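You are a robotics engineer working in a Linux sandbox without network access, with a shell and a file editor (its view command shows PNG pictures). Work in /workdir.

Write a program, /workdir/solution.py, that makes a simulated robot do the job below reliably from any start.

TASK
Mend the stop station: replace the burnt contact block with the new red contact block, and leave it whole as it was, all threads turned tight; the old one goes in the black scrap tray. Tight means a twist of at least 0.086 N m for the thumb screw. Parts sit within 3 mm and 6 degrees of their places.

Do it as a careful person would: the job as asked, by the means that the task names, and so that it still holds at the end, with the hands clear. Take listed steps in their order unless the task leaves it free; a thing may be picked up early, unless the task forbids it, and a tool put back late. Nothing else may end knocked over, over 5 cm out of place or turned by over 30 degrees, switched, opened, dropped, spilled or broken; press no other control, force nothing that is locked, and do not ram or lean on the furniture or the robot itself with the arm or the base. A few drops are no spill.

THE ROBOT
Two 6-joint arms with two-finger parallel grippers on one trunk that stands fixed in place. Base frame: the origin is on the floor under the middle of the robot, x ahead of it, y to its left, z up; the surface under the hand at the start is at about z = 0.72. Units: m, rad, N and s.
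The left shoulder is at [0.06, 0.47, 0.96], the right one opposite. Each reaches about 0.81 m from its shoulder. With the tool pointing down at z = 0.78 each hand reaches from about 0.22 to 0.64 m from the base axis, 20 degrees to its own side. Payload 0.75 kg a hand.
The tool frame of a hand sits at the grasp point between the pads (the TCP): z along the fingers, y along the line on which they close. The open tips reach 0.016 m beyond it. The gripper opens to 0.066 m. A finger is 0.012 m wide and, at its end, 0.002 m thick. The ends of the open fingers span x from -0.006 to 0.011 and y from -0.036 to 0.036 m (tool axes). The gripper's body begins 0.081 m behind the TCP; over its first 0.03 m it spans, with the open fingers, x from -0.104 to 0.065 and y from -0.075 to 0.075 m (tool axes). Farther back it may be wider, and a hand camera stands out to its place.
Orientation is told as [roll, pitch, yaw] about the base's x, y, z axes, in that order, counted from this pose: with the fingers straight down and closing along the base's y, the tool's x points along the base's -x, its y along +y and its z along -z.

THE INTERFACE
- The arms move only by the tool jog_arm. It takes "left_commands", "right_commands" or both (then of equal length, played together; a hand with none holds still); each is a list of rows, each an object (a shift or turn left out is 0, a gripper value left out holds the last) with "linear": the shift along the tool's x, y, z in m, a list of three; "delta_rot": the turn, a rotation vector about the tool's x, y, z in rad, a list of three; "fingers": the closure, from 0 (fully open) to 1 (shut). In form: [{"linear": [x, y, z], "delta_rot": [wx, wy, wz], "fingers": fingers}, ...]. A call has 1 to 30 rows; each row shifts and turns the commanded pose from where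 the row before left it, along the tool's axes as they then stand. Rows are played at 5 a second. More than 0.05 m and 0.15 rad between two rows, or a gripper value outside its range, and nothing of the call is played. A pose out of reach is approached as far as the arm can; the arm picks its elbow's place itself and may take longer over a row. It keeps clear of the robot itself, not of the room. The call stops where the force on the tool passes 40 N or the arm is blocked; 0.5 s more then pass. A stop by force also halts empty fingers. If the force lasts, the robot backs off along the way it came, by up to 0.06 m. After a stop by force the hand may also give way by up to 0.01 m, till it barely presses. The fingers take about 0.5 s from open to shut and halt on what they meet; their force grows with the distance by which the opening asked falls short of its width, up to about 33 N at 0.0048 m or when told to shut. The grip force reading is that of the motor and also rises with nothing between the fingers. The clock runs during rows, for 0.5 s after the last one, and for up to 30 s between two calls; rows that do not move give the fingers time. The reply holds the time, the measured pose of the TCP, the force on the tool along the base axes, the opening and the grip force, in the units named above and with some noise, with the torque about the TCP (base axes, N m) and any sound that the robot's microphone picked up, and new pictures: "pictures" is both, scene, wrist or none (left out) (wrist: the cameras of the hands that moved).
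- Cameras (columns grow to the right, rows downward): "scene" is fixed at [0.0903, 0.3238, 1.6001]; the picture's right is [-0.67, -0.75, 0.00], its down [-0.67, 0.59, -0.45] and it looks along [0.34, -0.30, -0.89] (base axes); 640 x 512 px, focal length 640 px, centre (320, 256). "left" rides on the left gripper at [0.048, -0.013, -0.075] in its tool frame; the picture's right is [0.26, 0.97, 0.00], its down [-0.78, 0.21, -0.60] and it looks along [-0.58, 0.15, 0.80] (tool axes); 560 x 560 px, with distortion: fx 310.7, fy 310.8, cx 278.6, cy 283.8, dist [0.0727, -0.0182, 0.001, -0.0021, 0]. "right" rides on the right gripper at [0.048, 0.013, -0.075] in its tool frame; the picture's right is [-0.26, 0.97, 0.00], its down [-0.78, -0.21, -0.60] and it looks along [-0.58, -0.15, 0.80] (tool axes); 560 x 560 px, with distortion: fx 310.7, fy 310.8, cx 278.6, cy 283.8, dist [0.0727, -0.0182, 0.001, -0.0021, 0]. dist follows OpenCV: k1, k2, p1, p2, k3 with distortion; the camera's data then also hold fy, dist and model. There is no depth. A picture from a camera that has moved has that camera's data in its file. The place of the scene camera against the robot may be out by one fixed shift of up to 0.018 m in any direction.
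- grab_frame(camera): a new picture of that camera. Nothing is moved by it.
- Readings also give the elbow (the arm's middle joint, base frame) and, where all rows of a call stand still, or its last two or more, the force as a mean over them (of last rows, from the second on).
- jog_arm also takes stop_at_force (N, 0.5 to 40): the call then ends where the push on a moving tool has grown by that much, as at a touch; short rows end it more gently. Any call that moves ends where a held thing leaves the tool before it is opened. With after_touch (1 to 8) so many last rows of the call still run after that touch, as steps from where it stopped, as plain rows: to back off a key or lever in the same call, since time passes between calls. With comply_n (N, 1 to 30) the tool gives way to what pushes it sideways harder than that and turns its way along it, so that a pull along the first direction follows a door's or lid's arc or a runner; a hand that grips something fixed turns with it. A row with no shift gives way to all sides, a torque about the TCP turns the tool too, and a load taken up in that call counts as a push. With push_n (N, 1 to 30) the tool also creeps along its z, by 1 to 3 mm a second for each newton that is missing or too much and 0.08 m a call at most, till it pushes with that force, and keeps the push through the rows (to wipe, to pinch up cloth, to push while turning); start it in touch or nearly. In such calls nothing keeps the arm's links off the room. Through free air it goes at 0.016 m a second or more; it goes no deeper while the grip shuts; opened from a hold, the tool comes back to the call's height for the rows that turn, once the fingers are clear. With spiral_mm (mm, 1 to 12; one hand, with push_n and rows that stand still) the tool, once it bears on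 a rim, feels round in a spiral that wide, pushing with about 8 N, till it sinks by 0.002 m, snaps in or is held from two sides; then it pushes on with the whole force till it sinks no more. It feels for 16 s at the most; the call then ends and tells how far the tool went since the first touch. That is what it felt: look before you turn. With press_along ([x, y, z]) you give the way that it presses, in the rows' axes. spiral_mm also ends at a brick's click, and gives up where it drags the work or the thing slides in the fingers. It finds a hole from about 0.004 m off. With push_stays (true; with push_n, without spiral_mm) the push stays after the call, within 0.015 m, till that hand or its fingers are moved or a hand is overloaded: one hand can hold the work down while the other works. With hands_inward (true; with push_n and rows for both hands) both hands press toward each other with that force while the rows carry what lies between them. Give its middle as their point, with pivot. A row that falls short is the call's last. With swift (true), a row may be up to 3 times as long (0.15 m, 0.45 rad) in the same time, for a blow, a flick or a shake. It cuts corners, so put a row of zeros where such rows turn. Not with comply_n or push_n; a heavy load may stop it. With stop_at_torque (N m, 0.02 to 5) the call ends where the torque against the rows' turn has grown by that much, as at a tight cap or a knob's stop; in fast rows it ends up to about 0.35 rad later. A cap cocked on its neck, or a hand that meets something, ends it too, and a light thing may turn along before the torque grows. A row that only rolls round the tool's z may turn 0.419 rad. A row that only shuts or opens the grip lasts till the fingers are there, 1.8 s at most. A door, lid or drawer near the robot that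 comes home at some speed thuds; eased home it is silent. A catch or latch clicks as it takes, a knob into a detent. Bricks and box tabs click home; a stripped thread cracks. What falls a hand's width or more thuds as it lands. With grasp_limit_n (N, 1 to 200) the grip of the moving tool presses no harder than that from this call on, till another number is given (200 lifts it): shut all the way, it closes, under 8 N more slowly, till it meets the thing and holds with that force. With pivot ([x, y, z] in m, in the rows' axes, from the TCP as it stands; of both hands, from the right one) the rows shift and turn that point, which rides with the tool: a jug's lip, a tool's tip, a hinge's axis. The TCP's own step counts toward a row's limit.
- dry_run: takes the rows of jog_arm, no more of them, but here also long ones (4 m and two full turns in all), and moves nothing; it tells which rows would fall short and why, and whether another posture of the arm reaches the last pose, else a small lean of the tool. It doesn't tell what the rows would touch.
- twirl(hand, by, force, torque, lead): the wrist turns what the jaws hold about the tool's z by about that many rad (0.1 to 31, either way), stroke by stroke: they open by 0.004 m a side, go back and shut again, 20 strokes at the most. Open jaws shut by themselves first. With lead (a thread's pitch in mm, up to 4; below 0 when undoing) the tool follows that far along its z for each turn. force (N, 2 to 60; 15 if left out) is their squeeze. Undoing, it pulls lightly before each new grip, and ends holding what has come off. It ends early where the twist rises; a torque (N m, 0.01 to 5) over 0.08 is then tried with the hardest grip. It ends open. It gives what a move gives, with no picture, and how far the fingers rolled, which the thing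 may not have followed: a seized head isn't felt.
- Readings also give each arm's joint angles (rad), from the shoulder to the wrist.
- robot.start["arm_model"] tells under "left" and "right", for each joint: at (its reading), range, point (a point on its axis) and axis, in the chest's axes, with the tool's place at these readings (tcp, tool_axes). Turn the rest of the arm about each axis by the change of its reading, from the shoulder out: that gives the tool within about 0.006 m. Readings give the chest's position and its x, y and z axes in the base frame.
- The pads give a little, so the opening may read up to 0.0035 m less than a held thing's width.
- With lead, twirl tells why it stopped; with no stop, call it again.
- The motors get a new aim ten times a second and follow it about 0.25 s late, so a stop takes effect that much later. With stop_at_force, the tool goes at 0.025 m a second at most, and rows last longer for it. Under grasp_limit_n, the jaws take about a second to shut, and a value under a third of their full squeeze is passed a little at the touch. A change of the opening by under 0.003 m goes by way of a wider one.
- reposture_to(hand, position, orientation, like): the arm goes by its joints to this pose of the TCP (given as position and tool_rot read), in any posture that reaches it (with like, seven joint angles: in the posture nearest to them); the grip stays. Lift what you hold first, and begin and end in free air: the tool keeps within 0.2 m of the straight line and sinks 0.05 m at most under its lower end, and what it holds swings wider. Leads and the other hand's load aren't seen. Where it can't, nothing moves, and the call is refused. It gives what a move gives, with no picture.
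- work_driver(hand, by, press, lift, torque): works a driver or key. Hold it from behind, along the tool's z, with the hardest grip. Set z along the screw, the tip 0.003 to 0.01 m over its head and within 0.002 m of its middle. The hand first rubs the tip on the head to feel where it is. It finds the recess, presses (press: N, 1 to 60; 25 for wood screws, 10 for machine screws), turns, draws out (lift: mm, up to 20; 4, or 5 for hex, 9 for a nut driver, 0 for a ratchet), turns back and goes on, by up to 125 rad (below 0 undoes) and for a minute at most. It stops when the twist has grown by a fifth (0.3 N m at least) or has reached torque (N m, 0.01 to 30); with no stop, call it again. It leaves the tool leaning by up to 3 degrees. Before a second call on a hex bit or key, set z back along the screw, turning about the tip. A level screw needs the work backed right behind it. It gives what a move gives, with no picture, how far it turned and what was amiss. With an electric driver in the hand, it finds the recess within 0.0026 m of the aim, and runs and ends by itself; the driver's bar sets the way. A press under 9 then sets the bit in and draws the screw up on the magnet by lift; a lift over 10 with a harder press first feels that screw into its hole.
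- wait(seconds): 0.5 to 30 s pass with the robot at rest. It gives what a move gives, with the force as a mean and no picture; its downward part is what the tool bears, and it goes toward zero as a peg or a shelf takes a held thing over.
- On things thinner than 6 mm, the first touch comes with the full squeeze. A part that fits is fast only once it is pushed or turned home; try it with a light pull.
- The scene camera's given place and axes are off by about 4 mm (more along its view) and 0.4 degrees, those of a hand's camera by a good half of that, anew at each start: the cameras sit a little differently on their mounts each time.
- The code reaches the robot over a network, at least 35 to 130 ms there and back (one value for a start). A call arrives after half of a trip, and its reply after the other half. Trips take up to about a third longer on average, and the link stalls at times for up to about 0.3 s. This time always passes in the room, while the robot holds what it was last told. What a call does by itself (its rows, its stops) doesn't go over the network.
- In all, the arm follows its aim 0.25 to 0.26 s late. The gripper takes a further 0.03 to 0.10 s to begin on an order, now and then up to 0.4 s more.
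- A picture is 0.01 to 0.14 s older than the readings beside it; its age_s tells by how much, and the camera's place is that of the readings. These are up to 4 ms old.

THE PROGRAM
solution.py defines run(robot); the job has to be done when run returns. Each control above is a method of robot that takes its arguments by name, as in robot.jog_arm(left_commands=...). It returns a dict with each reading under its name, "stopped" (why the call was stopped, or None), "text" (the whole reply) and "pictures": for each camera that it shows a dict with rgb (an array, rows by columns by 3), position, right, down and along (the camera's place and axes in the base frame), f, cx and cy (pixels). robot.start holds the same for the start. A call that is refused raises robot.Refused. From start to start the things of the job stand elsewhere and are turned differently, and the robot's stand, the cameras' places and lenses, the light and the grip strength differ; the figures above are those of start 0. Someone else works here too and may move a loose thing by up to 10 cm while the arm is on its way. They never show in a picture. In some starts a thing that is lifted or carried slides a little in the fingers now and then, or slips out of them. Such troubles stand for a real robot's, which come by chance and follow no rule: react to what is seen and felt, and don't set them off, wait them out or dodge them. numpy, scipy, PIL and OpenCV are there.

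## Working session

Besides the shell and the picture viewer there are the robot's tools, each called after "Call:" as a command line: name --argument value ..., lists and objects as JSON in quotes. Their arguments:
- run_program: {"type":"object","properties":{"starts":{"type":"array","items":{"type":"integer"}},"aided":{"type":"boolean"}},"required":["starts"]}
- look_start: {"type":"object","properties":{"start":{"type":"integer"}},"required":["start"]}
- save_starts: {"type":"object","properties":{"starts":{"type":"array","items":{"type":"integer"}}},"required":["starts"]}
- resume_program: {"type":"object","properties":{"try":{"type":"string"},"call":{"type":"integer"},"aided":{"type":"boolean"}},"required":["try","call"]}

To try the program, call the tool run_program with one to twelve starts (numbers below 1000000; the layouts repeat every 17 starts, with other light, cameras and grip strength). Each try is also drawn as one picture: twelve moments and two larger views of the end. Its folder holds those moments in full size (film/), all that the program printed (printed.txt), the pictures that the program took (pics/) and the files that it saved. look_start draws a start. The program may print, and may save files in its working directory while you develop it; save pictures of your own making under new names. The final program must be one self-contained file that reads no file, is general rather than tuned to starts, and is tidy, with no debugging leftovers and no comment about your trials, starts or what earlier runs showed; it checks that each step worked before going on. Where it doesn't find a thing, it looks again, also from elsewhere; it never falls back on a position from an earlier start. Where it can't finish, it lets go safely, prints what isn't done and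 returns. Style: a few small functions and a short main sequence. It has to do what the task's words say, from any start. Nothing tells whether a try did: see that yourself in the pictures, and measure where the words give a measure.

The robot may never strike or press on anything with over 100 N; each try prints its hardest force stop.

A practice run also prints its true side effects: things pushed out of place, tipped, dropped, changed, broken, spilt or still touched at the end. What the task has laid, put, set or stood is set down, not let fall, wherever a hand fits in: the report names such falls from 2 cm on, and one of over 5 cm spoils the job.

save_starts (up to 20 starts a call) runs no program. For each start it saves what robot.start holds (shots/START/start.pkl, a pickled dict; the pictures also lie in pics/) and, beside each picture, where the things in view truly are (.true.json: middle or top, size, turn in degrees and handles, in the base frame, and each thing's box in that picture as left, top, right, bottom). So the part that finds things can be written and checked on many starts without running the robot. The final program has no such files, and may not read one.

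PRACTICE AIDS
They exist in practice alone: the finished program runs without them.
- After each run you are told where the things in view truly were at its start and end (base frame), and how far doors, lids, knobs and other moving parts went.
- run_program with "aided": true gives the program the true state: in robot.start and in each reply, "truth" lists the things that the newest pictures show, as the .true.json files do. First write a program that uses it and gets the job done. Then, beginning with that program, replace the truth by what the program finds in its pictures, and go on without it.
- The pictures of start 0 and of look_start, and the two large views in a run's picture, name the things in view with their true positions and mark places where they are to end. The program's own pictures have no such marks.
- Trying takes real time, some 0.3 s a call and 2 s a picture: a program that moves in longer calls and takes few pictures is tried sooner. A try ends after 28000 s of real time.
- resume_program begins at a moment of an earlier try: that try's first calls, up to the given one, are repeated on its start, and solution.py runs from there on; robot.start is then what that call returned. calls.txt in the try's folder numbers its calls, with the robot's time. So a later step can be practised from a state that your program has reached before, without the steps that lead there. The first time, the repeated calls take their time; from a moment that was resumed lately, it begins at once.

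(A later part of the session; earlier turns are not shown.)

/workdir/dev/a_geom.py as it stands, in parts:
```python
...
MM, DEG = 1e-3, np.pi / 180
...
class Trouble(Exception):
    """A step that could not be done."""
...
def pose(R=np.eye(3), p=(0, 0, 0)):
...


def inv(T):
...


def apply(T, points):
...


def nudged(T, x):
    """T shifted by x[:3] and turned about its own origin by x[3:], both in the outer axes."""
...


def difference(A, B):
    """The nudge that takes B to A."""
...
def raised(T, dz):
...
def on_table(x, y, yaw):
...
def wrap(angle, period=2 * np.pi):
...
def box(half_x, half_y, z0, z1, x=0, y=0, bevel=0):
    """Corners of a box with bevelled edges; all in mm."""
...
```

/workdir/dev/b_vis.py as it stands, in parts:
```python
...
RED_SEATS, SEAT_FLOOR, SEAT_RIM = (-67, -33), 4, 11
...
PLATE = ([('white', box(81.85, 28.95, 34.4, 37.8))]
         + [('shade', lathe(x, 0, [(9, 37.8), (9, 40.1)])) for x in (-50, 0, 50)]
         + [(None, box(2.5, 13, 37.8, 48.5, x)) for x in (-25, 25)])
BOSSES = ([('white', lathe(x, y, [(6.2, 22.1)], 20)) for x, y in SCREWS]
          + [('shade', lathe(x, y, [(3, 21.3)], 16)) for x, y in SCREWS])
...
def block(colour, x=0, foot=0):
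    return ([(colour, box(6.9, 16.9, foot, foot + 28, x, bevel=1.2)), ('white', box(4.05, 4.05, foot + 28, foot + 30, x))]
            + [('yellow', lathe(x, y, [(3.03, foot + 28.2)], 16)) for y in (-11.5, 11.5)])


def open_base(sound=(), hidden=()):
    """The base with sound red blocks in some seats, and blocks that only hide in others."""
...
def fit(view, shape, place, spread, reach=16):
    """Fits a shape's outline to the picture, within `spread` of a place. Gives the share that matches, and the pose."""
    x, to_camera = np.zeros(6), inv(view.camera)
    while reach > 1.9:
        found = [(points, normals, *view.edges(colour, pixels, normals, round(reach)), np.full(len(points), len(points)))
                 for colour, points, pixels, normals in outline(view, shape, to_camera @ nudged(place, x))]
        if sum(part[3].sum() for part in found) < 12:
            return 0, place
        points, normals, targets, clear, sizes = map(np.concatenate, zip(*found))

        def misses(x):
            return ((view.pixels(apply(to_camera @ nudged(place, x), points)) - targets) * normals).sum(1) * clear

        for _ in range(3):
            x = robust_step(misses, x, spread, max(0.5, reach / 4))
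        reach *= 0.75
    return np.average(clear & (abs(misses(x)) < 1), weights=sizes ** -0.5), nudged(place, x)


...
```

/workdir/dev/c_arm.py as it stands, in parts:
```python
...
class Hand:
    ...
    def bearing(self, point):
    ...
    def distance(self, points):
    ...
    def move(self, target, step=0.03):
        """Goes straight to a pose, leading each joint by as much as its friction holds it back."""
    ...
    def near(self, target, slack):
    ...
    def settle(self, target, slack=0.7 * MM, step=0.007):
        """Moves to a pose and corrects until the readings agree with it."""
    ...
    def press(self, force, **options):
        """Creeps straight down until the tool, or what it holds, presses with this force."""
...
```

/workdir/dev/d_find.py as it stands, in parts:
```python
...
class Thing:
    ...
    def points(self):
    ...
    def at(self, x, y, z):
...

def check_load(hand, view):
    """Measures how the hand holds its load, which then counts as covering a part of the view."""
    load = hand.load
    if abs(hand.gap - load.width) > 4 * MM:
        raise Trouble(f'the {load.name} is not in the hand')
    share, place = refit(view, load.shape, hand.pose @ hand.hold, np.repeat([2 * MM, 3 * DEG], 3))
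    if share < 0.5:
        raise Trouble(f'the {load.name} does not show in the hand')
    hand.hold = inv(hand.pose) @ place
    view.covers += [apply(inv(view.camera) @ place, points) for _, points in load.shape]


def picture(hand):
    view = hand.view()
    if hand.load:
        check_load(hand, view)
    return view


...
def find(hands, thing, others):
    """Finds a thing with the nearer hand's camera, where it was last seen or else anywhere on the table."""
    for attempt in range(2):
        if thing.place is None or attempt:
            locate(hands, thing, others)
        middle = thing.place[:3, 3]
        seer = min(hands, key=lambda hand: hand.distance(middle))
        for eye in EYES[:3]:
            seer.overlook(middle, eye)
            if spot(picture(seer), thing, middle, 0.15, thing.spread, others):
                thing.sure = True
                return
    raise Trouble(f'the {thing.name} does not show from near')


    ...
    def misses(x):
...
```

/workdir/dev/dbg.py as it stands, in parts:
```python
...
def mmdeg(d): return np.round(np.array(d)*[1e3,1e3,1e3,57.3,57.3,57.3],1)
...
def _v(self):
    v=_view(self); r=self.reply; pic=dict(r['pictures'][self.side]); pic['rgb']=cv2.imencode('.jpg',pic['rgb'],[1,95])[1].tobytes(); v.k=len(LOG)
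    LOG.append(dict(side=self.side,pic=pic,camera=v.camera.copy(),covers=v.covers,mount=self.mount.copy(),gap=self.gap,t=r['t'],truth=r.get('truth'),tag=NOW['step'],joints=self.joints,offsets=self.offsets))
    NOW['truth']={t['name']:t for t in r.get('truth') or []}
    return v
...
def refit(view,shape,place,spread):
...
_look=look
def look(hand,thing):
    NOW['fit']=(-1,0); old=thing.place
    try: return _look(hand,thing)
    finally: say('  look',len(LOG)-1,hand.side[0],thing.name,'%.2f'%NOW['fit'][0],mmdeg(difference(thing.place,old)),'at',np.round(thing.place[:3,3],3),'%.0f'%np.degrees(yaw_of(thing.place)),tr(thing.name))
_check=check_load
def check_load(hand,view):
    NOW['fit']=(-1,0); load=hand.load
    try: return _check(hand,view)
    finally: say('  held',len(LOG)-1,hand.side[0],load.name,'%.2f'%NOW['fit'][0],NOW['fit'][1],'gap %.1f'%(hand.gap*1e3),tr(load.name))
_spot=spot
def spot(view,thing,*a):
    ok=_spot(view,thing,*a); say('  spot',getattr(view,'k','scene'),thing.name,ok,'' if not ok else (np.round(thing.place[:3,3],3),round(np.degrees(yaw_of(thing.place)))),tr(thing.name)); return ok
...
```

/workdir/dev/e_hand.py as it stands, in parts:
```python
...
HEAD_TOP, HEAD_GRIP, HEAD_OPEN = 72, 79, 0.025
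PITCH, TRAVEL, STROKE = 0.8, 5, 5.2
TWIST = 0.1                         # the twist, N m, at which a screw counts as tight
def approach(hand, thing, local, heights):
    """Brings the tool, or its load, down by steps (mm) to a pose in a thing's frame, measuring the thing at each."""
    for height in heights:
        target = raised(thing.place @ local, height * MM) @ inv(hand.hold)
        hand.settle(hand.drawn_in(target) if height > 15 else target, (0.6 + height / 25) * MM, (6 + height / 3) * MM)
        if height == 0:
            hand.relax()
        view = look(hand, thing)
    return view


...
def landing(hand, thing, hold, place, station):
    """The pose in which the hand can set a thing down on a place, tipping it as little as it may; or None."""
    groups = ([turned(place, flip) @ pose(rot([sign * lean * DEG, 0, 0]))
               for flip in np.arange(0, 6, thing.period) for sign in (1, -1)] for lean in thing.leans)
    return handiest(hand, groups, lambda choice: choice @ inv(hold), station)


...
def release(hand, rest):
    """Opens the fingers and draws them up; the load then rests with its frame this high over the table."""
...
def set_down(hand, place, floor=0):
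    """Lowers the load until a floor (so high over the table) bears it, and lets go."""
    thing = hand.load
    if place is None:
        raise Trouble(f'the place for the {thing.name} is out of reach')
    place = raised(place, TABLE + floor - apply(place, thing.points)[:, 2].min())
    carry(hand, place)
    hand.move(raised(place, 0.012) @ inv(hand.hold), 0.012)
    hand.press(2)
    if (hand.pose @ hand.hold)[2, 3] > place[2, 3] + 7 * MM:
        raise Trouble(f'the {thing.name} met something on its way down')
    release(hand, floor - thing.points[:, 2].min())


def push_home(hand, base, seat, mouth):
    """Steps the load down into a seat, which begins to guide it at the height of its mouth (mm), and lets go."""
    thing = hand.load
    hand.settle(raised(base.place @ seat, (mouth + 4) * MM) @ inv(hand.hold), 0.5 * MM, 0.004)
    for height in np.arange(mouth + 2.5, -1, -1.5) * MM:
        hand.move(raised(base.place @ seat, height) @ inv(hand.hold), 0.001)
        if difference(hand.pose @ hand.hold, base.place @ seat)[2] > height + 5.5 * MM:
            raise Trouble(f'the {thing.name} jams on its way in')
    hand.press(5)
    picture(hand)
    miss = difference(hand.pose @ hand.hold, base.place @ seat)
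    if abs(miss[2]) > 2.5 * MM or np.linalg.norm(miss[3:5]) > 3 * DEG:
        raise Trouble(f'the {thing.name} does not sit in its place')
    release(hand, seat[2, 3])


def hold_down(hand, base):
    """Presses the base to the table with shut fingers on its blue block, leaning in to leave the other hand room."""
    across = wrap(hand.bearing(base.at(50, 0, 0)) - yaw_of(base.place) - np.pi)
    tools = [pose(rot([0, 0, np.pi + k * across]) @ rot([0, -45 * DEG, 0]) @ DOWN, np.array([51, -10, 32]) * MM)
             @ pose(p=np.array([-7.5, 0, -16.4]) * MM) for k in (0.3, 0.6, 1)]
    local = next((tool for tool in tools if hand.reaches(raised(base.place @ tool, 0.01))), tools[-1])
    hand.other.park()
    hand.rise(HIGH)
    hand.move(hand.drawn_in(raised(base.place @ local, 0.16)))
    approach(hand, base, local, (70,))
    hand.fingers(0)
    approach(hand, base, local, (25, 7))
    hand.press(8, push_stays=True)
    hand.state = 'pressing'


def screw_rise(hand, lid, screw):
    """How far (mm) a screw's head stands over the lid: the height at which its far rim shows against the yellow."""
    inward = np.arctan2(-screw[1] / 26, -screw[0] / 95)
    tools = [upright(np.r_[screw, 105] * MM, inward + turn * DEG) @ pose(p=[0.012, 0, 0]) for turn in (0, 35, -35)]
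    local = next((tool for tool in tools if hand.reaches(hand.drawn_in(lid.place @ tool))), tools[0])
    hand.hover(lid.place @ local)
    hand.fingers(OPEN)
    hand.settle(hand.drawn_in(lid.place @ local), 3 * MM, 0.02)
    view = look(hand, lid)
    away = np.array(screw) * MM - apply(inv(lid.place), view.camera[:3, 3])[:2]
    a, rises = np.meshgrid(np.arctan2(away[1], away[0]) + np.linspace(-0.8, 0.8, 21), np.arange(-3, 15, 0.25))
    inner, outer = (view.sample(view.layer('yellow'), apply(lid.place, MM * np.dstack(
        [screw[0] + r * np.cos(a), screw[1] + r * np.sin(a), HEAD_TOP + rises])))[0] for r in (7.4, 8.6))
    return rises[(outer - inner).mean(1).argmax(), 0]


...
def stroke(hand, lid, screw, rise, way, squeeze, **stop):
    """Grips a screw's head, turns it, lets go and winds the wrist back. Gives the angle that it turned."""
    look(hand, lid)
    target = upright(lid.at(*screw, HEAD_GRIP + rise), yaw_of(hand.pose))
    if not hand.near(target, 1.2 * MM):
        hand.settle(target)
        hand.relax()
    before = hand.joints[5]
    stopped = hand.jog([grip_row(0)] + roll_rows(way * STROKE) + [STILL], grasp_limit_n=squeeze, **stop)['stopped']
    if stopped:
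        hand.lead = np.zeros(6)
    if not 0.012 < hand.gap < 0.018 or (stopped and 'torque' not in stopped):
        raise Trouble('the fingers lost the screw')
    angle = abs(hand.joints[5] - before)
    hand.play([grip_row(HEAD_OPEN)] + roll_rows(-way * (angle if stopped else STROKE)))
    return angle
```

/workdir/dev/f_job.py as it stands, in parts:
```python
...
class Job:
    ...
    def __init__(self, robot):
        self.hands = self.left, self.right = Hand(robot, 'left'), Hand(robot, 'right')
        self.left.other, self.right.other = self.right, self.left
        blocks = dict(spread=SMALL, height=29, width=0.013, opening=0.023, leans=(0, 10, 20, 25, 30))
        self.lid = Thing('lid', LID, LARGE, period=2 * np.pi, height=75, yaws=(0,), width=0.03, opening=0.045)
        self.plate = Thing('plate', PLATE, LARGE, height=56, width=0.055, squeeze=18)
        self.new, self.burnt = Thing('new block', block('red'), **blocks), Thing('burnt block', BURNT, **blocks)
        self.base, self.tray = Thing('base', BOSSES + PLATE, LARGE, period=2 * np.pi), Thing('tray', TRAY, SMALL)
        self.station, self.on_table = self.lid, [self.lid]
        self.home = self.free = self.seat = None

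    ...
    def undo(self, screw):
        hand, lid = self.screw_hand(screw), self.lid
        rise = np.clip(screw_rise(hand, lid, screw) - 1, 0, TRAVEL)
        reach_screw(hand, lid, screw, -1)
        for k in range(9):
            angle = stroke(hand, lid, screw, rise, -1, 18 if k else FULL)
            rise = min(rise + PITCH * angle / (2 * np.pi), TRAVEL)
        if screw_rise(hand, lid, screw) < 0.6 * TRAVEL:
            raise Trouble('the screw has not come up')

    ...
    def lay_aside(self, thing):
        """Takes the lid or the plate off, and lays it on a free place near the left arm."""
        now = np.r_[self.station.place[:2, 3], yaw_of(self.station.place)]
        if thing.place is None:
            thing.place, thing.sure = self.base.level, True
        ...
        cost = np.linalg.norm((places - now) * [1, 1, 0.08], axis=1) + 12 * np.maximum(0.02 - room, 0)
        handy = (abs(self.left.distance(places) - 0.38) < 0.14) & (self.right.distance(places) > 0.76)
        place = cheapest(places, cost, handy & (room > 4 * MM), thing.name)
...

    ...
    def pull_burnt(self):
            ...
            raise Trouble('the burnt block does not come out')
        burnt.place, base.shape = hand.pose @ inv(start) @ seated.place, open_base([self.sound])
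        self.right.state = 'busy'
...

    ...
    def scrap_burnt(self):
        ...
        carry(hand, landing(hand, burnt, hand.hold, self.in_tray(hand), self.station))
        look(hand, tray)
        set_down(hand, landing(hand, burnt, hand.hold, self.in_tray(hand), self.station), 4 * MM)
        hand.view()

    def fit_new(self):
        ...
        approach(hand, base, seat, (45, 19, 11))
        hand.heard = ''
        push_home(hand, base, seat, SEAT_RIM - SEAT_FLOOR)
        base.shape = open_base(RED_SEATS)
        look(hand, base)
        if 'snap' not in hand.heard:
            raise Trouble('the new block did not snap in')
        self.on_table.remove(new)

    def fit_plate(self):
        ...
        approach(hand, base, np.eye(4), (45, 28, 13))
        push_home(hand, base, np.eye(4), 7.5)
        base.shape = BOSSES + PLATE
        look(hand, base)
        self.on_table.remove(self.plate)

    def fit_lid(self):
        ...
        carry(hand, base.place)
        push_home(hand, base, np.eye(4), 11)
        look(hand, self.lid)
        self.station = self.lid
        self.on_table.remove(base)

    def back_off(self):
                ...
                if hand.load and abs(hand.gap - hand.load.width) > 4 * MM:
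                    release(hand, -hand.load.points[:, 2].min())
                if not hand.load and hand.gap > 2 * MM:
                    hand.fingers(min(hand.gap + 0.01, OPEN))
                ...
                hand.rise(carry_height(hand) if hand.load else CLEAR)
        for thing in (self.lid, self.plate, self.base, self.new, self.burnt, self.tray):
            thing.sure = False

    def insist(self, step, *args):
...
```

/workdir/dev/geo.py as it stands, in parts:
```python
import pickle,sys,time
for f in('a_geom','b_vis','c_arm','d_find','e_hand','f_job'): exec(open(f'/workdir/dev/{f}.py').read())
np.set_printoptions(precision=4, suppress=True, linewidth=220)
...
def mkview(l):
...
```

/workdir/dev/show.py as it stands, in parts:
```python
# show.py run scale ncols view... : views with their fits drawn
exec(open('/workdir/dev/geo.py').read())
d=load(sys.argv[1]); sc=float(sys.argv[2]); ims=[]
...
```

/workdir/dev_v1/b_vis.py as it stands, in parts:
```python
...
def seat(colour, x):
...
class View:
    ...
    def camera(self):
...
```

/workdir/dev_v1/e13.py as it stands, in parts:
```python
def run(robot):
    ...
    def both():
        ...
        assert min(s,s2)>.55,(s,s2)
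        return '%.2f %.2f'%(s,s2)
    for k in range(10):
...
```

View /workdir/tmp/m.png

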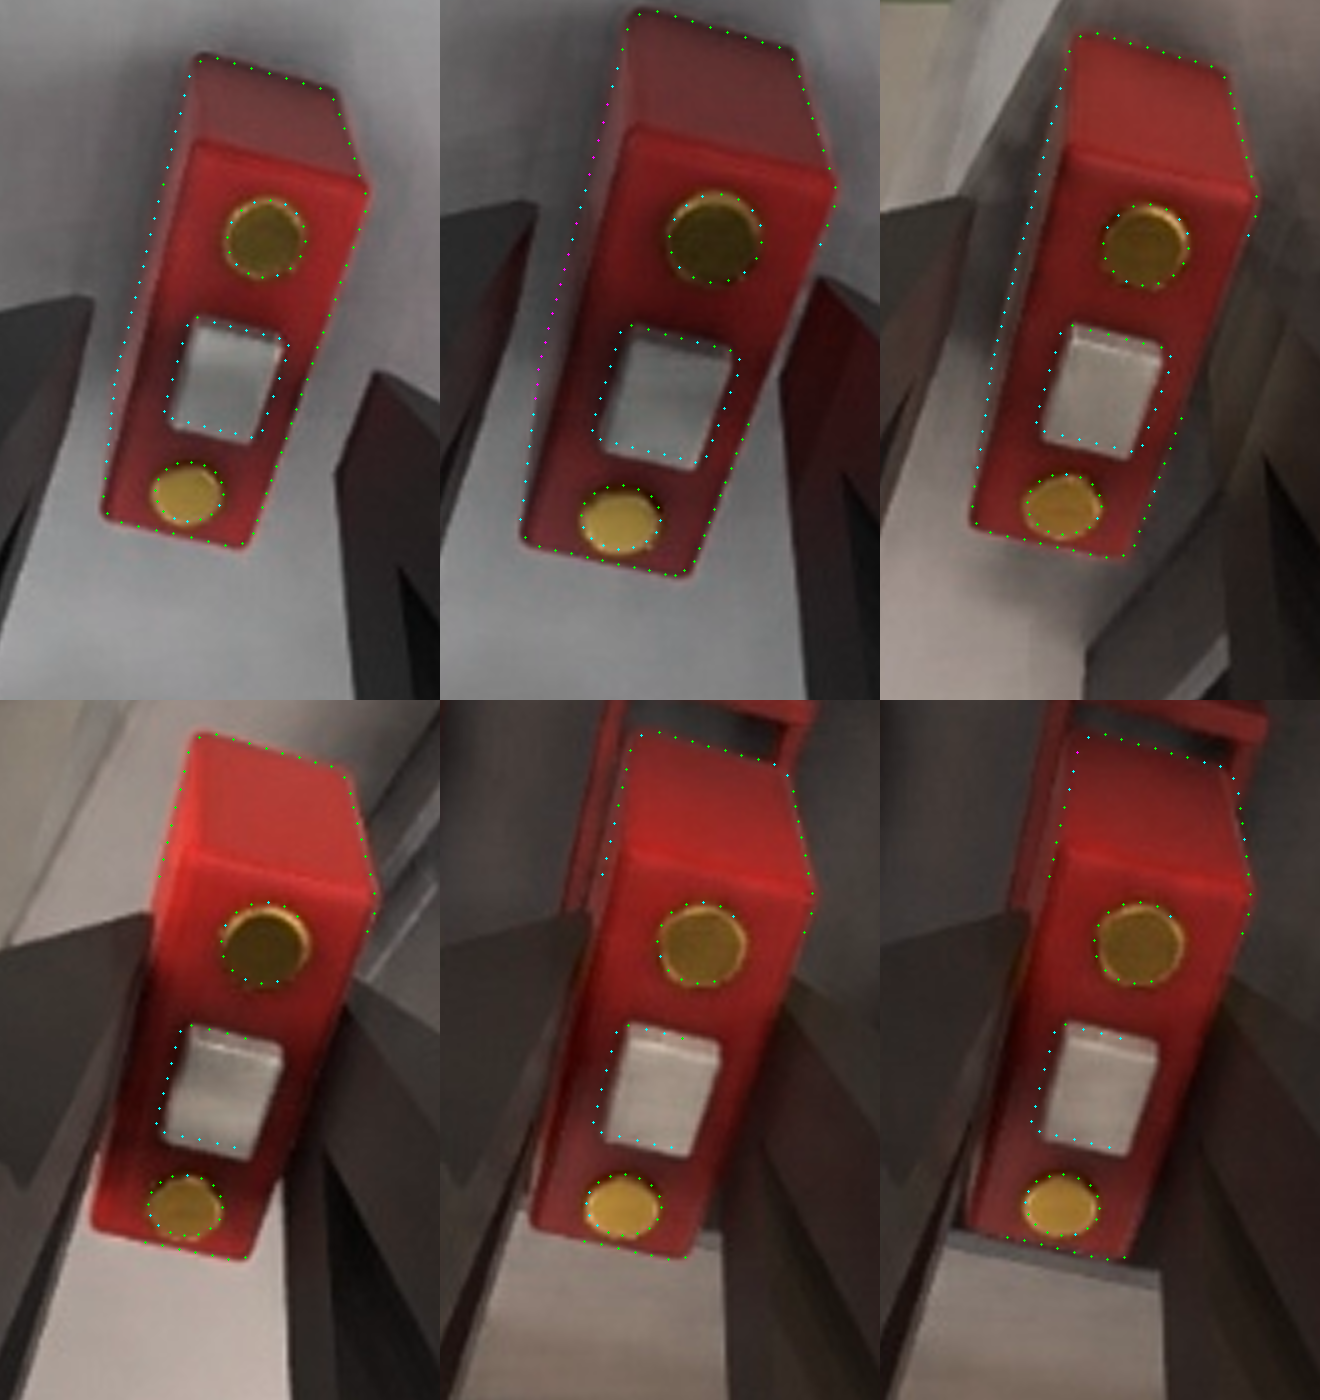

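View /workdir/tmp/m2.png

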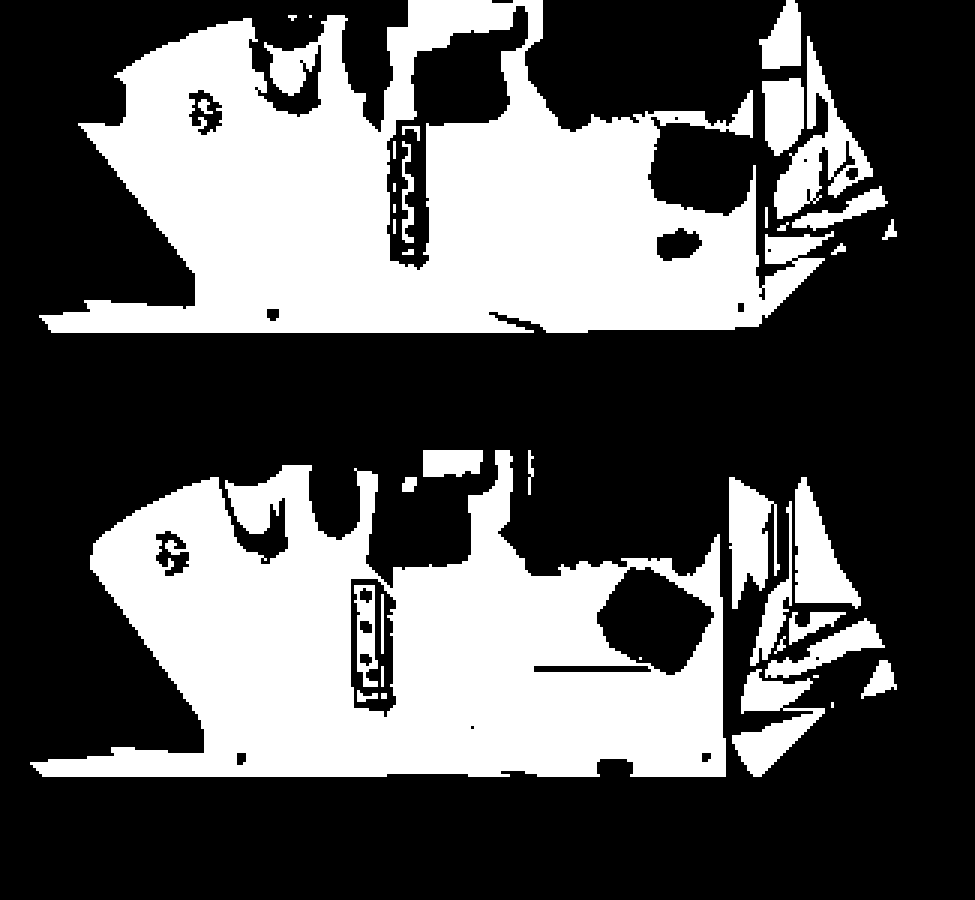

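```bash
cd /workdir; export OMP_NUM_THREADS=1; cat > tmp/ed.py <<'E'
def sub(f,a,b,n=1):
    p='/workdir/dev/'+f+'.py'; s=open(p).read()
    assert s.count(a)>=1,(f,a)
    assert n==0 or s.count(a)==n,(f,a,s.count(a))
    open(p,'w').write(s.replace(a,b))
def between(f,a,b,new):
    p='/workdir/dev/'+f+'.py'; s=open(p).read(); i=s.index(a); j=s.index(b,i+1) if b else len(s)
    open(p,'w').write(s[:i]+new+s[j:])
E
python3 - <<'E'
exec(open('tmp/ed.py').read())
sub('b_vis',"box(4.05, 4.05, foot + 28, foot + 30, x)","box(3.5, 4.5, foot + 28, foot + 30, x)")
sub('b_vis',"[(3.03, foot + 28.2)]","[(3.15, foot + 28.2)]")
sub('b_vis',"""    return np.average(clear & (abs(misses(x)) < 1), weights=sizes ** -0.5), nudged(place, x)""",
"""    slack = 0.8 + 0.15 * MM * view.focal[0] / apply(to_camera, points.mean(0) @ place[:3, :3].T + place[:3, 3])[2]
    return np.average(clear & (abs(misses(x)) < slack), weights=sizes ** -0.5), nudged(place, x)""")
sub('b_vis',"apply(to_camera, points.mean(0) @ place[:3, :3].T + place[:3, 3])[2]","apply(to_camera @ place, points)[:, 2]")
between('d_find','def check_load','def picture','''def check_load(hand, view):
    """Sees whether the load has slid in the fingers; it then counts as covering a part of the view."""
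    load, spread = hand.load, np.repeat([2 * MM, 3 * DEG], 3)
    if abs(hand.gap - load.width) > 4 * MM:
        raise Trouble(f'the {load.name} is not in the hand')
    kept = fit(view, load.shape, hand.pose @ hand.hold, spread / 1000, 2)[0]
    share, place = refit(view, load.shape, hand.pose @ hand.hold, spread)
    if share > max(kept + 0.15, 0.5):
        hand.hold = inv(hand.pose) @ place
    elif kept < 0.4:
        raise Trouble(f'the {load.name} does not show in the hand')
    view.covers += [apply(inv(view.camera) @ hand.pose @ hand.hold, points) for _, points in load.shape]


''')
between('d_find','def look(','def spot','''def look(hand, thing, radius=0):
    """Measures a thing's place anew from where the hand is, and searches within a radius if it has moved."""
    view = picture(hand)
    share, place = refit(view, thing.shape, thing.level, thing.spread)
    if share > 0.55:
        thing.place = place
    elif not (radius and spot(view, thing, thing.place[:3, 3], radius, thing.spread)):
        thing.sure = False
        raise Trouble(f'the {thing.name} is not where it was')
    return view


''')
sub('d_find',"seer = min(hands, key=lambda hand: hand.distance(middle))","seer = min(hands, key=lambda hand: hand.distance(middle) + (hand.load is not None))")
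sub('d_find','''with the nearer hand's camera''','''with the camera of the nearer free hand''')
sub('e_hand',"view = look(hand, thing)\n    return view","view = look(hand, thing, 0.03 * (height > 40))\n    return view")
sub('e_hand',"PITCH, TRAVEL, STROKE = 0.8, 5, 5.2","PITCH, TRAVEL, STROKE = 0.8, 5, 5.5")
sub('e_hand',"for flip in np.arange(0, 6, thing.period) for sign","for flip in np.arange(len(thing.yaws)) * np.pi for sign")
sub('e_hand',"""    hand.move(raised(place, 0.012) @ inv(hand.hold), 0.012)
    hand.press(2)
    if (hand.pose @ hand.hold)[2, 3] > place[2, 3] + 7 * MM:
""","""    hand.move(raised(place, 0.012) @ inv(hand.hold), 0.012)
    hand.move(raised(place, 0.001) @ inv(hand.hold), 0.003)
    hand.press(4)
    if (hand.pose @ hand.hold)[2, 3] > place[2, 3] + 7 * MM:
""")
between('e_hand','def push_home','def hold_down','''def push_home(hand, base, seat, mouth, force):
    """Steps the load down into a seat, which begins to guide it at the height of its mouth (mm), and lets go."""
    def stands_off(height):
        return 'snap' not in hand.heard and (hand.pose @ hand.hold - base.place @ seat)[2, 3] > height

    thing, hand.heard = hand.load, ''
    hand.settle(raised(base.place @ seat, (mouth + 4) * MM) @ inv(hand.hold), 0.5 * MM, 0.004)
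    for height in np.arange(mouth + 2.5, -0.6, -1.5) * MM:
        hand.move(raised(base.place @ seat, height) @ inv(hand.hold), 0.001)
        if stands_off(height + 3.3 * MM):
            raise Trouble(f'the {thing.name} jams on its way in')
    hand.press(force)
    if stands_off(2.5 * MM):
        raise Trouble(f'the {thing.name} does not go home')
    release(hand, seat[2, 3])


def check_seated(hand, thing, base):
    look(hand, thing)
    miss = difference(thing.place, base.place)
    if abs(miss[2]) > 2.5 * MM or np.linalg.norm(miss[3:5]) > 2 * DEG:
        raise Trouble(f'the {thing.name} does not sit flat on the base')


''')
sub('e_hand',"np.array([51, -10, 32])","np.array([52, -10, 32])")
sub('e_hand',"""    approach(hand, base, local, (25, 7))
    hand.press(8, push_stays=True)
    hand.state = 'pressing'
""","""    approach(hand, base, local, (25, 7))
    for height in (4, 1.5, -0.5):
        hand.move(raised(base.place @ local, height * MM), 0.002)
    hand.press(8, push_stays=True)
    hand.state, base.place = 'pressing', place
""")
sub('e_hand',"    across = wrap(hand.bearing(base.at(50, 0, 0))","    place, across = base.place, wrap(hand.bearing(base.at(50, 0, 0))")
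sub('e_hand',"    view = look(hand, lid)\n    away","    view = look(hand, lid, 0.03)\n    away")
sub('e_hand',"""    if not hand.near(target, 1.2 * MM):
        hand.settle(target)
""","""    if not hand.near(target, 1.5 * MM):
        hand.settle(target, 0.9 * MM)
""")
sub('f_job',"height=56, width=0.055","height=56, yaws=(np.pi / 2,), width=0.055")
sub('f_job',"for k in range(9):","for k in range(8):")
sub('f_job',"(self.right.distance(places) > 0.76)","(self.right.distance(places) > 0.86)")
sub('f_job',"""        hand.heard = ''
        push_home(hand, base, seat, SEAT_RIM - SEAT_FLOOR)
        base.shape = open_base(RED_SEATS)
        look(hand, base)
        if 'snap' not in hand.heard:
            raise Trouble('the new block did not snap in')
        self.on_table.remove(new)
""","""        push_home(hand, base, seat, SEAT_RIM - SEAT_FLOOR, 10)
        base.shape = open_base(RED_SEATS)
        self.on_table.remove(new)
""")
sub('f_job',"""        push_home(hand, base, np.eye(4), 7.5)
        base.shape = BOSSES + PLATE
        look(hand, base)
""","""        push_home(hand, base, np.eye(4), 7.5, 4)
        check_seated(hand, self.plate, base)
        base.shape, base.place = BOSSES + PLATE, self.plate.place
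""")
sub('f_job',"""        push_home(hand, base, np.eye(4), 11)
        look(hand, self.lid)
""","""        push_home(hand, base, np.eye(4), 11.5, 5)
        check_seated(hand, self.lid, base)
""")
sub('f_job',"""                    release(hand, -hand.load.points[:, 2].min())
""","""                    hand.load.sure = False
                    release(hand, -hand.load.points[:, 2].min())
""")
sub('f_job',"""        for thing in (self.lid, self.plate, self.base, self.new, self.burnt, self.tray):
            thing.sure = False
""","")
sub('f_job',"        burnt.place, base.shape = hand.pose @ inv(start) @ seated.place, open_base([self.sound])","        burnt.place, burnt.sure, base.shape = hand.pose @ inv(start) @ seated.place, True, open_base([self.sound])")
sub('f_job',"        look(hand, tray)\n","        look(hand, tray, 0.03)\n")
sub('dbg',"def look(hand,thing):","def look(hand,thing,*a):")
sub('dbg',"return _look(hand,thing)","return _look(hand,thing,*a)")
sub('dbg',"    NOW['truth']={t['name']:t for t in r.get('truth') or []}","    NOW['truth']={t['name']:t for t in sorted(r.get('truth') or [],key=lambda t:-np.linalg.norm(np.array(t.get('centre') or t.get('top'))[:2]-self.pose[:2,3]))}")
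sub('dbg',"    NOW['fit']=(-1,0); load=hand.load\n","    NOW['fit']=(-1,0); load=hand.load; old=hand.hold\n")
sub('dbg',"NOW['fit'][1],'gap %.1f'","mmdeg(difference(hand.hold,old)) if hand.hold is not old else 'kept','gap %.1f'")
E
cat > tmp/t.py <<'E'
exec(open('dev/geo.py').read())
sp=np.repeat([2*MM,3*DEG],3)
for run,ks in (('025_start0',(81,82,83,86,87,88,97,102)),('025_start5',(84,85,86))):
    d=load(run)
    for k in ks:
        v=mkview(d['views'][k]); j,shape,p0,p,s,spread,n=[f for f in d['fits'] if f[0]==k][0]
        s2,p2=refit(v,block('red'),p0,spread); print(run,k,'%.2f %.2f'%(s,s2),np.round(difference(p2,p)*1e3,1))
d=load('025_start5'); hold=None
for k in range(87,103):
    v=mkview(d['views'][k]); j,shape,p0,p,s,spread,n=[f for f in d['fits'] if f[0]==k][0]; v.covers=v.covers[:n]
    tool=v.camera@inv(v.info['mount'])
    if hold is None: hold=inv(tool)@p0
    kept=fit(v,block('red'),tool@hold,sp/1000,2)[0]; s2,p2=refit(v,block('red'),tool@hold,sp); print(k,'%.2f %.2f'%(kept,s2),np.round(difference(inv(tool)@p2,hold)*[1e3,1e3,1e3,57,57,57],1))
    if s2>kept+.15: hold=inv(tool)@p2
E
python3 tmp/t.py
```

```text
025_start0 81 0.67 0.81 [-0.1  0.1 -0.2  0.2 -0.1 -3.8]
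025_start0 82 0.56 0.84 [-0.   0.1 -0.1 -0.1 -0.2  3.8]
025_start0 83 0.53 0.74 [-0.1  0.1 -0.1 -0.4 -0.1 -4.7]
025_start0 86 0.64 0.82 [-0.1  0.1 -0.3  0.  -0.   3.9]
025_start0 87 0.60 0.82 [ 0.   0.1 -0.1  0.2 -0.2  3.4]
025_start0 88 0.50 0.70 [ 0.   0.1 -0.1 -0.3  0.1 -2.1]
025_start0 97 0.54 0.83 [ 0.  -0.   0.   0.3 -0.1 -4.8]
025_start0 102 0.48 0.68 [-0.1  0.1 -0.1 -0.4 -0.1  1.5]
025_start5 84 0.73 0.83 [-0.1  0.1  0.1 -0.2 -0.1  1.8]
025_start5 85 0.65 0.82 [-0.  -0.  -0.1  0.   0.   1.4]
025_start5 86 0.61 0.85 [ 0.  -0.   0.   0.4  0.   4.3]
87 0.84 0.94 [-0.1 -0.2 -0.1  0.3  0.3  0. ]
88 0.87 0.93 [ 0.2 -0.3 -0.5  0.3  0.5  0.2]
89 0.79 0.86 [-0.1  0.2 -0.1 -0.6  0.3 -0.3]
90 0.79 0.88 [ 0.2 -2.2 -1.   4.2  0.  -0.5]
91 0.72 0.85 [-0.5  0.2 -0.8 -0.5 -1.1 -1. ]
92 0.72 0.96 [ 0.4 -0.6 -1.   0.7  0.4 -0.8]
93 0.92 0.95 [-0.2  0.3  0.5 -0.3  0.1  0.6]
94 0.85 0.94 [-0.5  0.7  0.7 -1.  -0.2 -0.1]
95 0.86 0.89 [-0.2 -1.5 -0.2  3.  -0.6  0.3]
96 0.78 0.77 [ 0.2  0.5 -0.1 -1.   0.4 -0.4]
97 0.90 0.95 [ 0.2  0.  -0.3 -0.1  0.1 -0.4]
98 0.97 0.97 [-0.2  0.2  0.4 -0.2  0.1  0.4]
99 0.88 0.91 [-0.4  0.4  0.6 -0.4 -0.  -0. ]
100 0.80 0.82 [-0.3 -1.7 -0.2  3.6 -0.6  0.2]
101 0.73 0.78 [ 2.7 -2.4 -2.7  4.   2.7 -0.6]
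102 0.70 0.81 [ 3.  -2.5 -3.1  3.8  2.4 -0.9]
```

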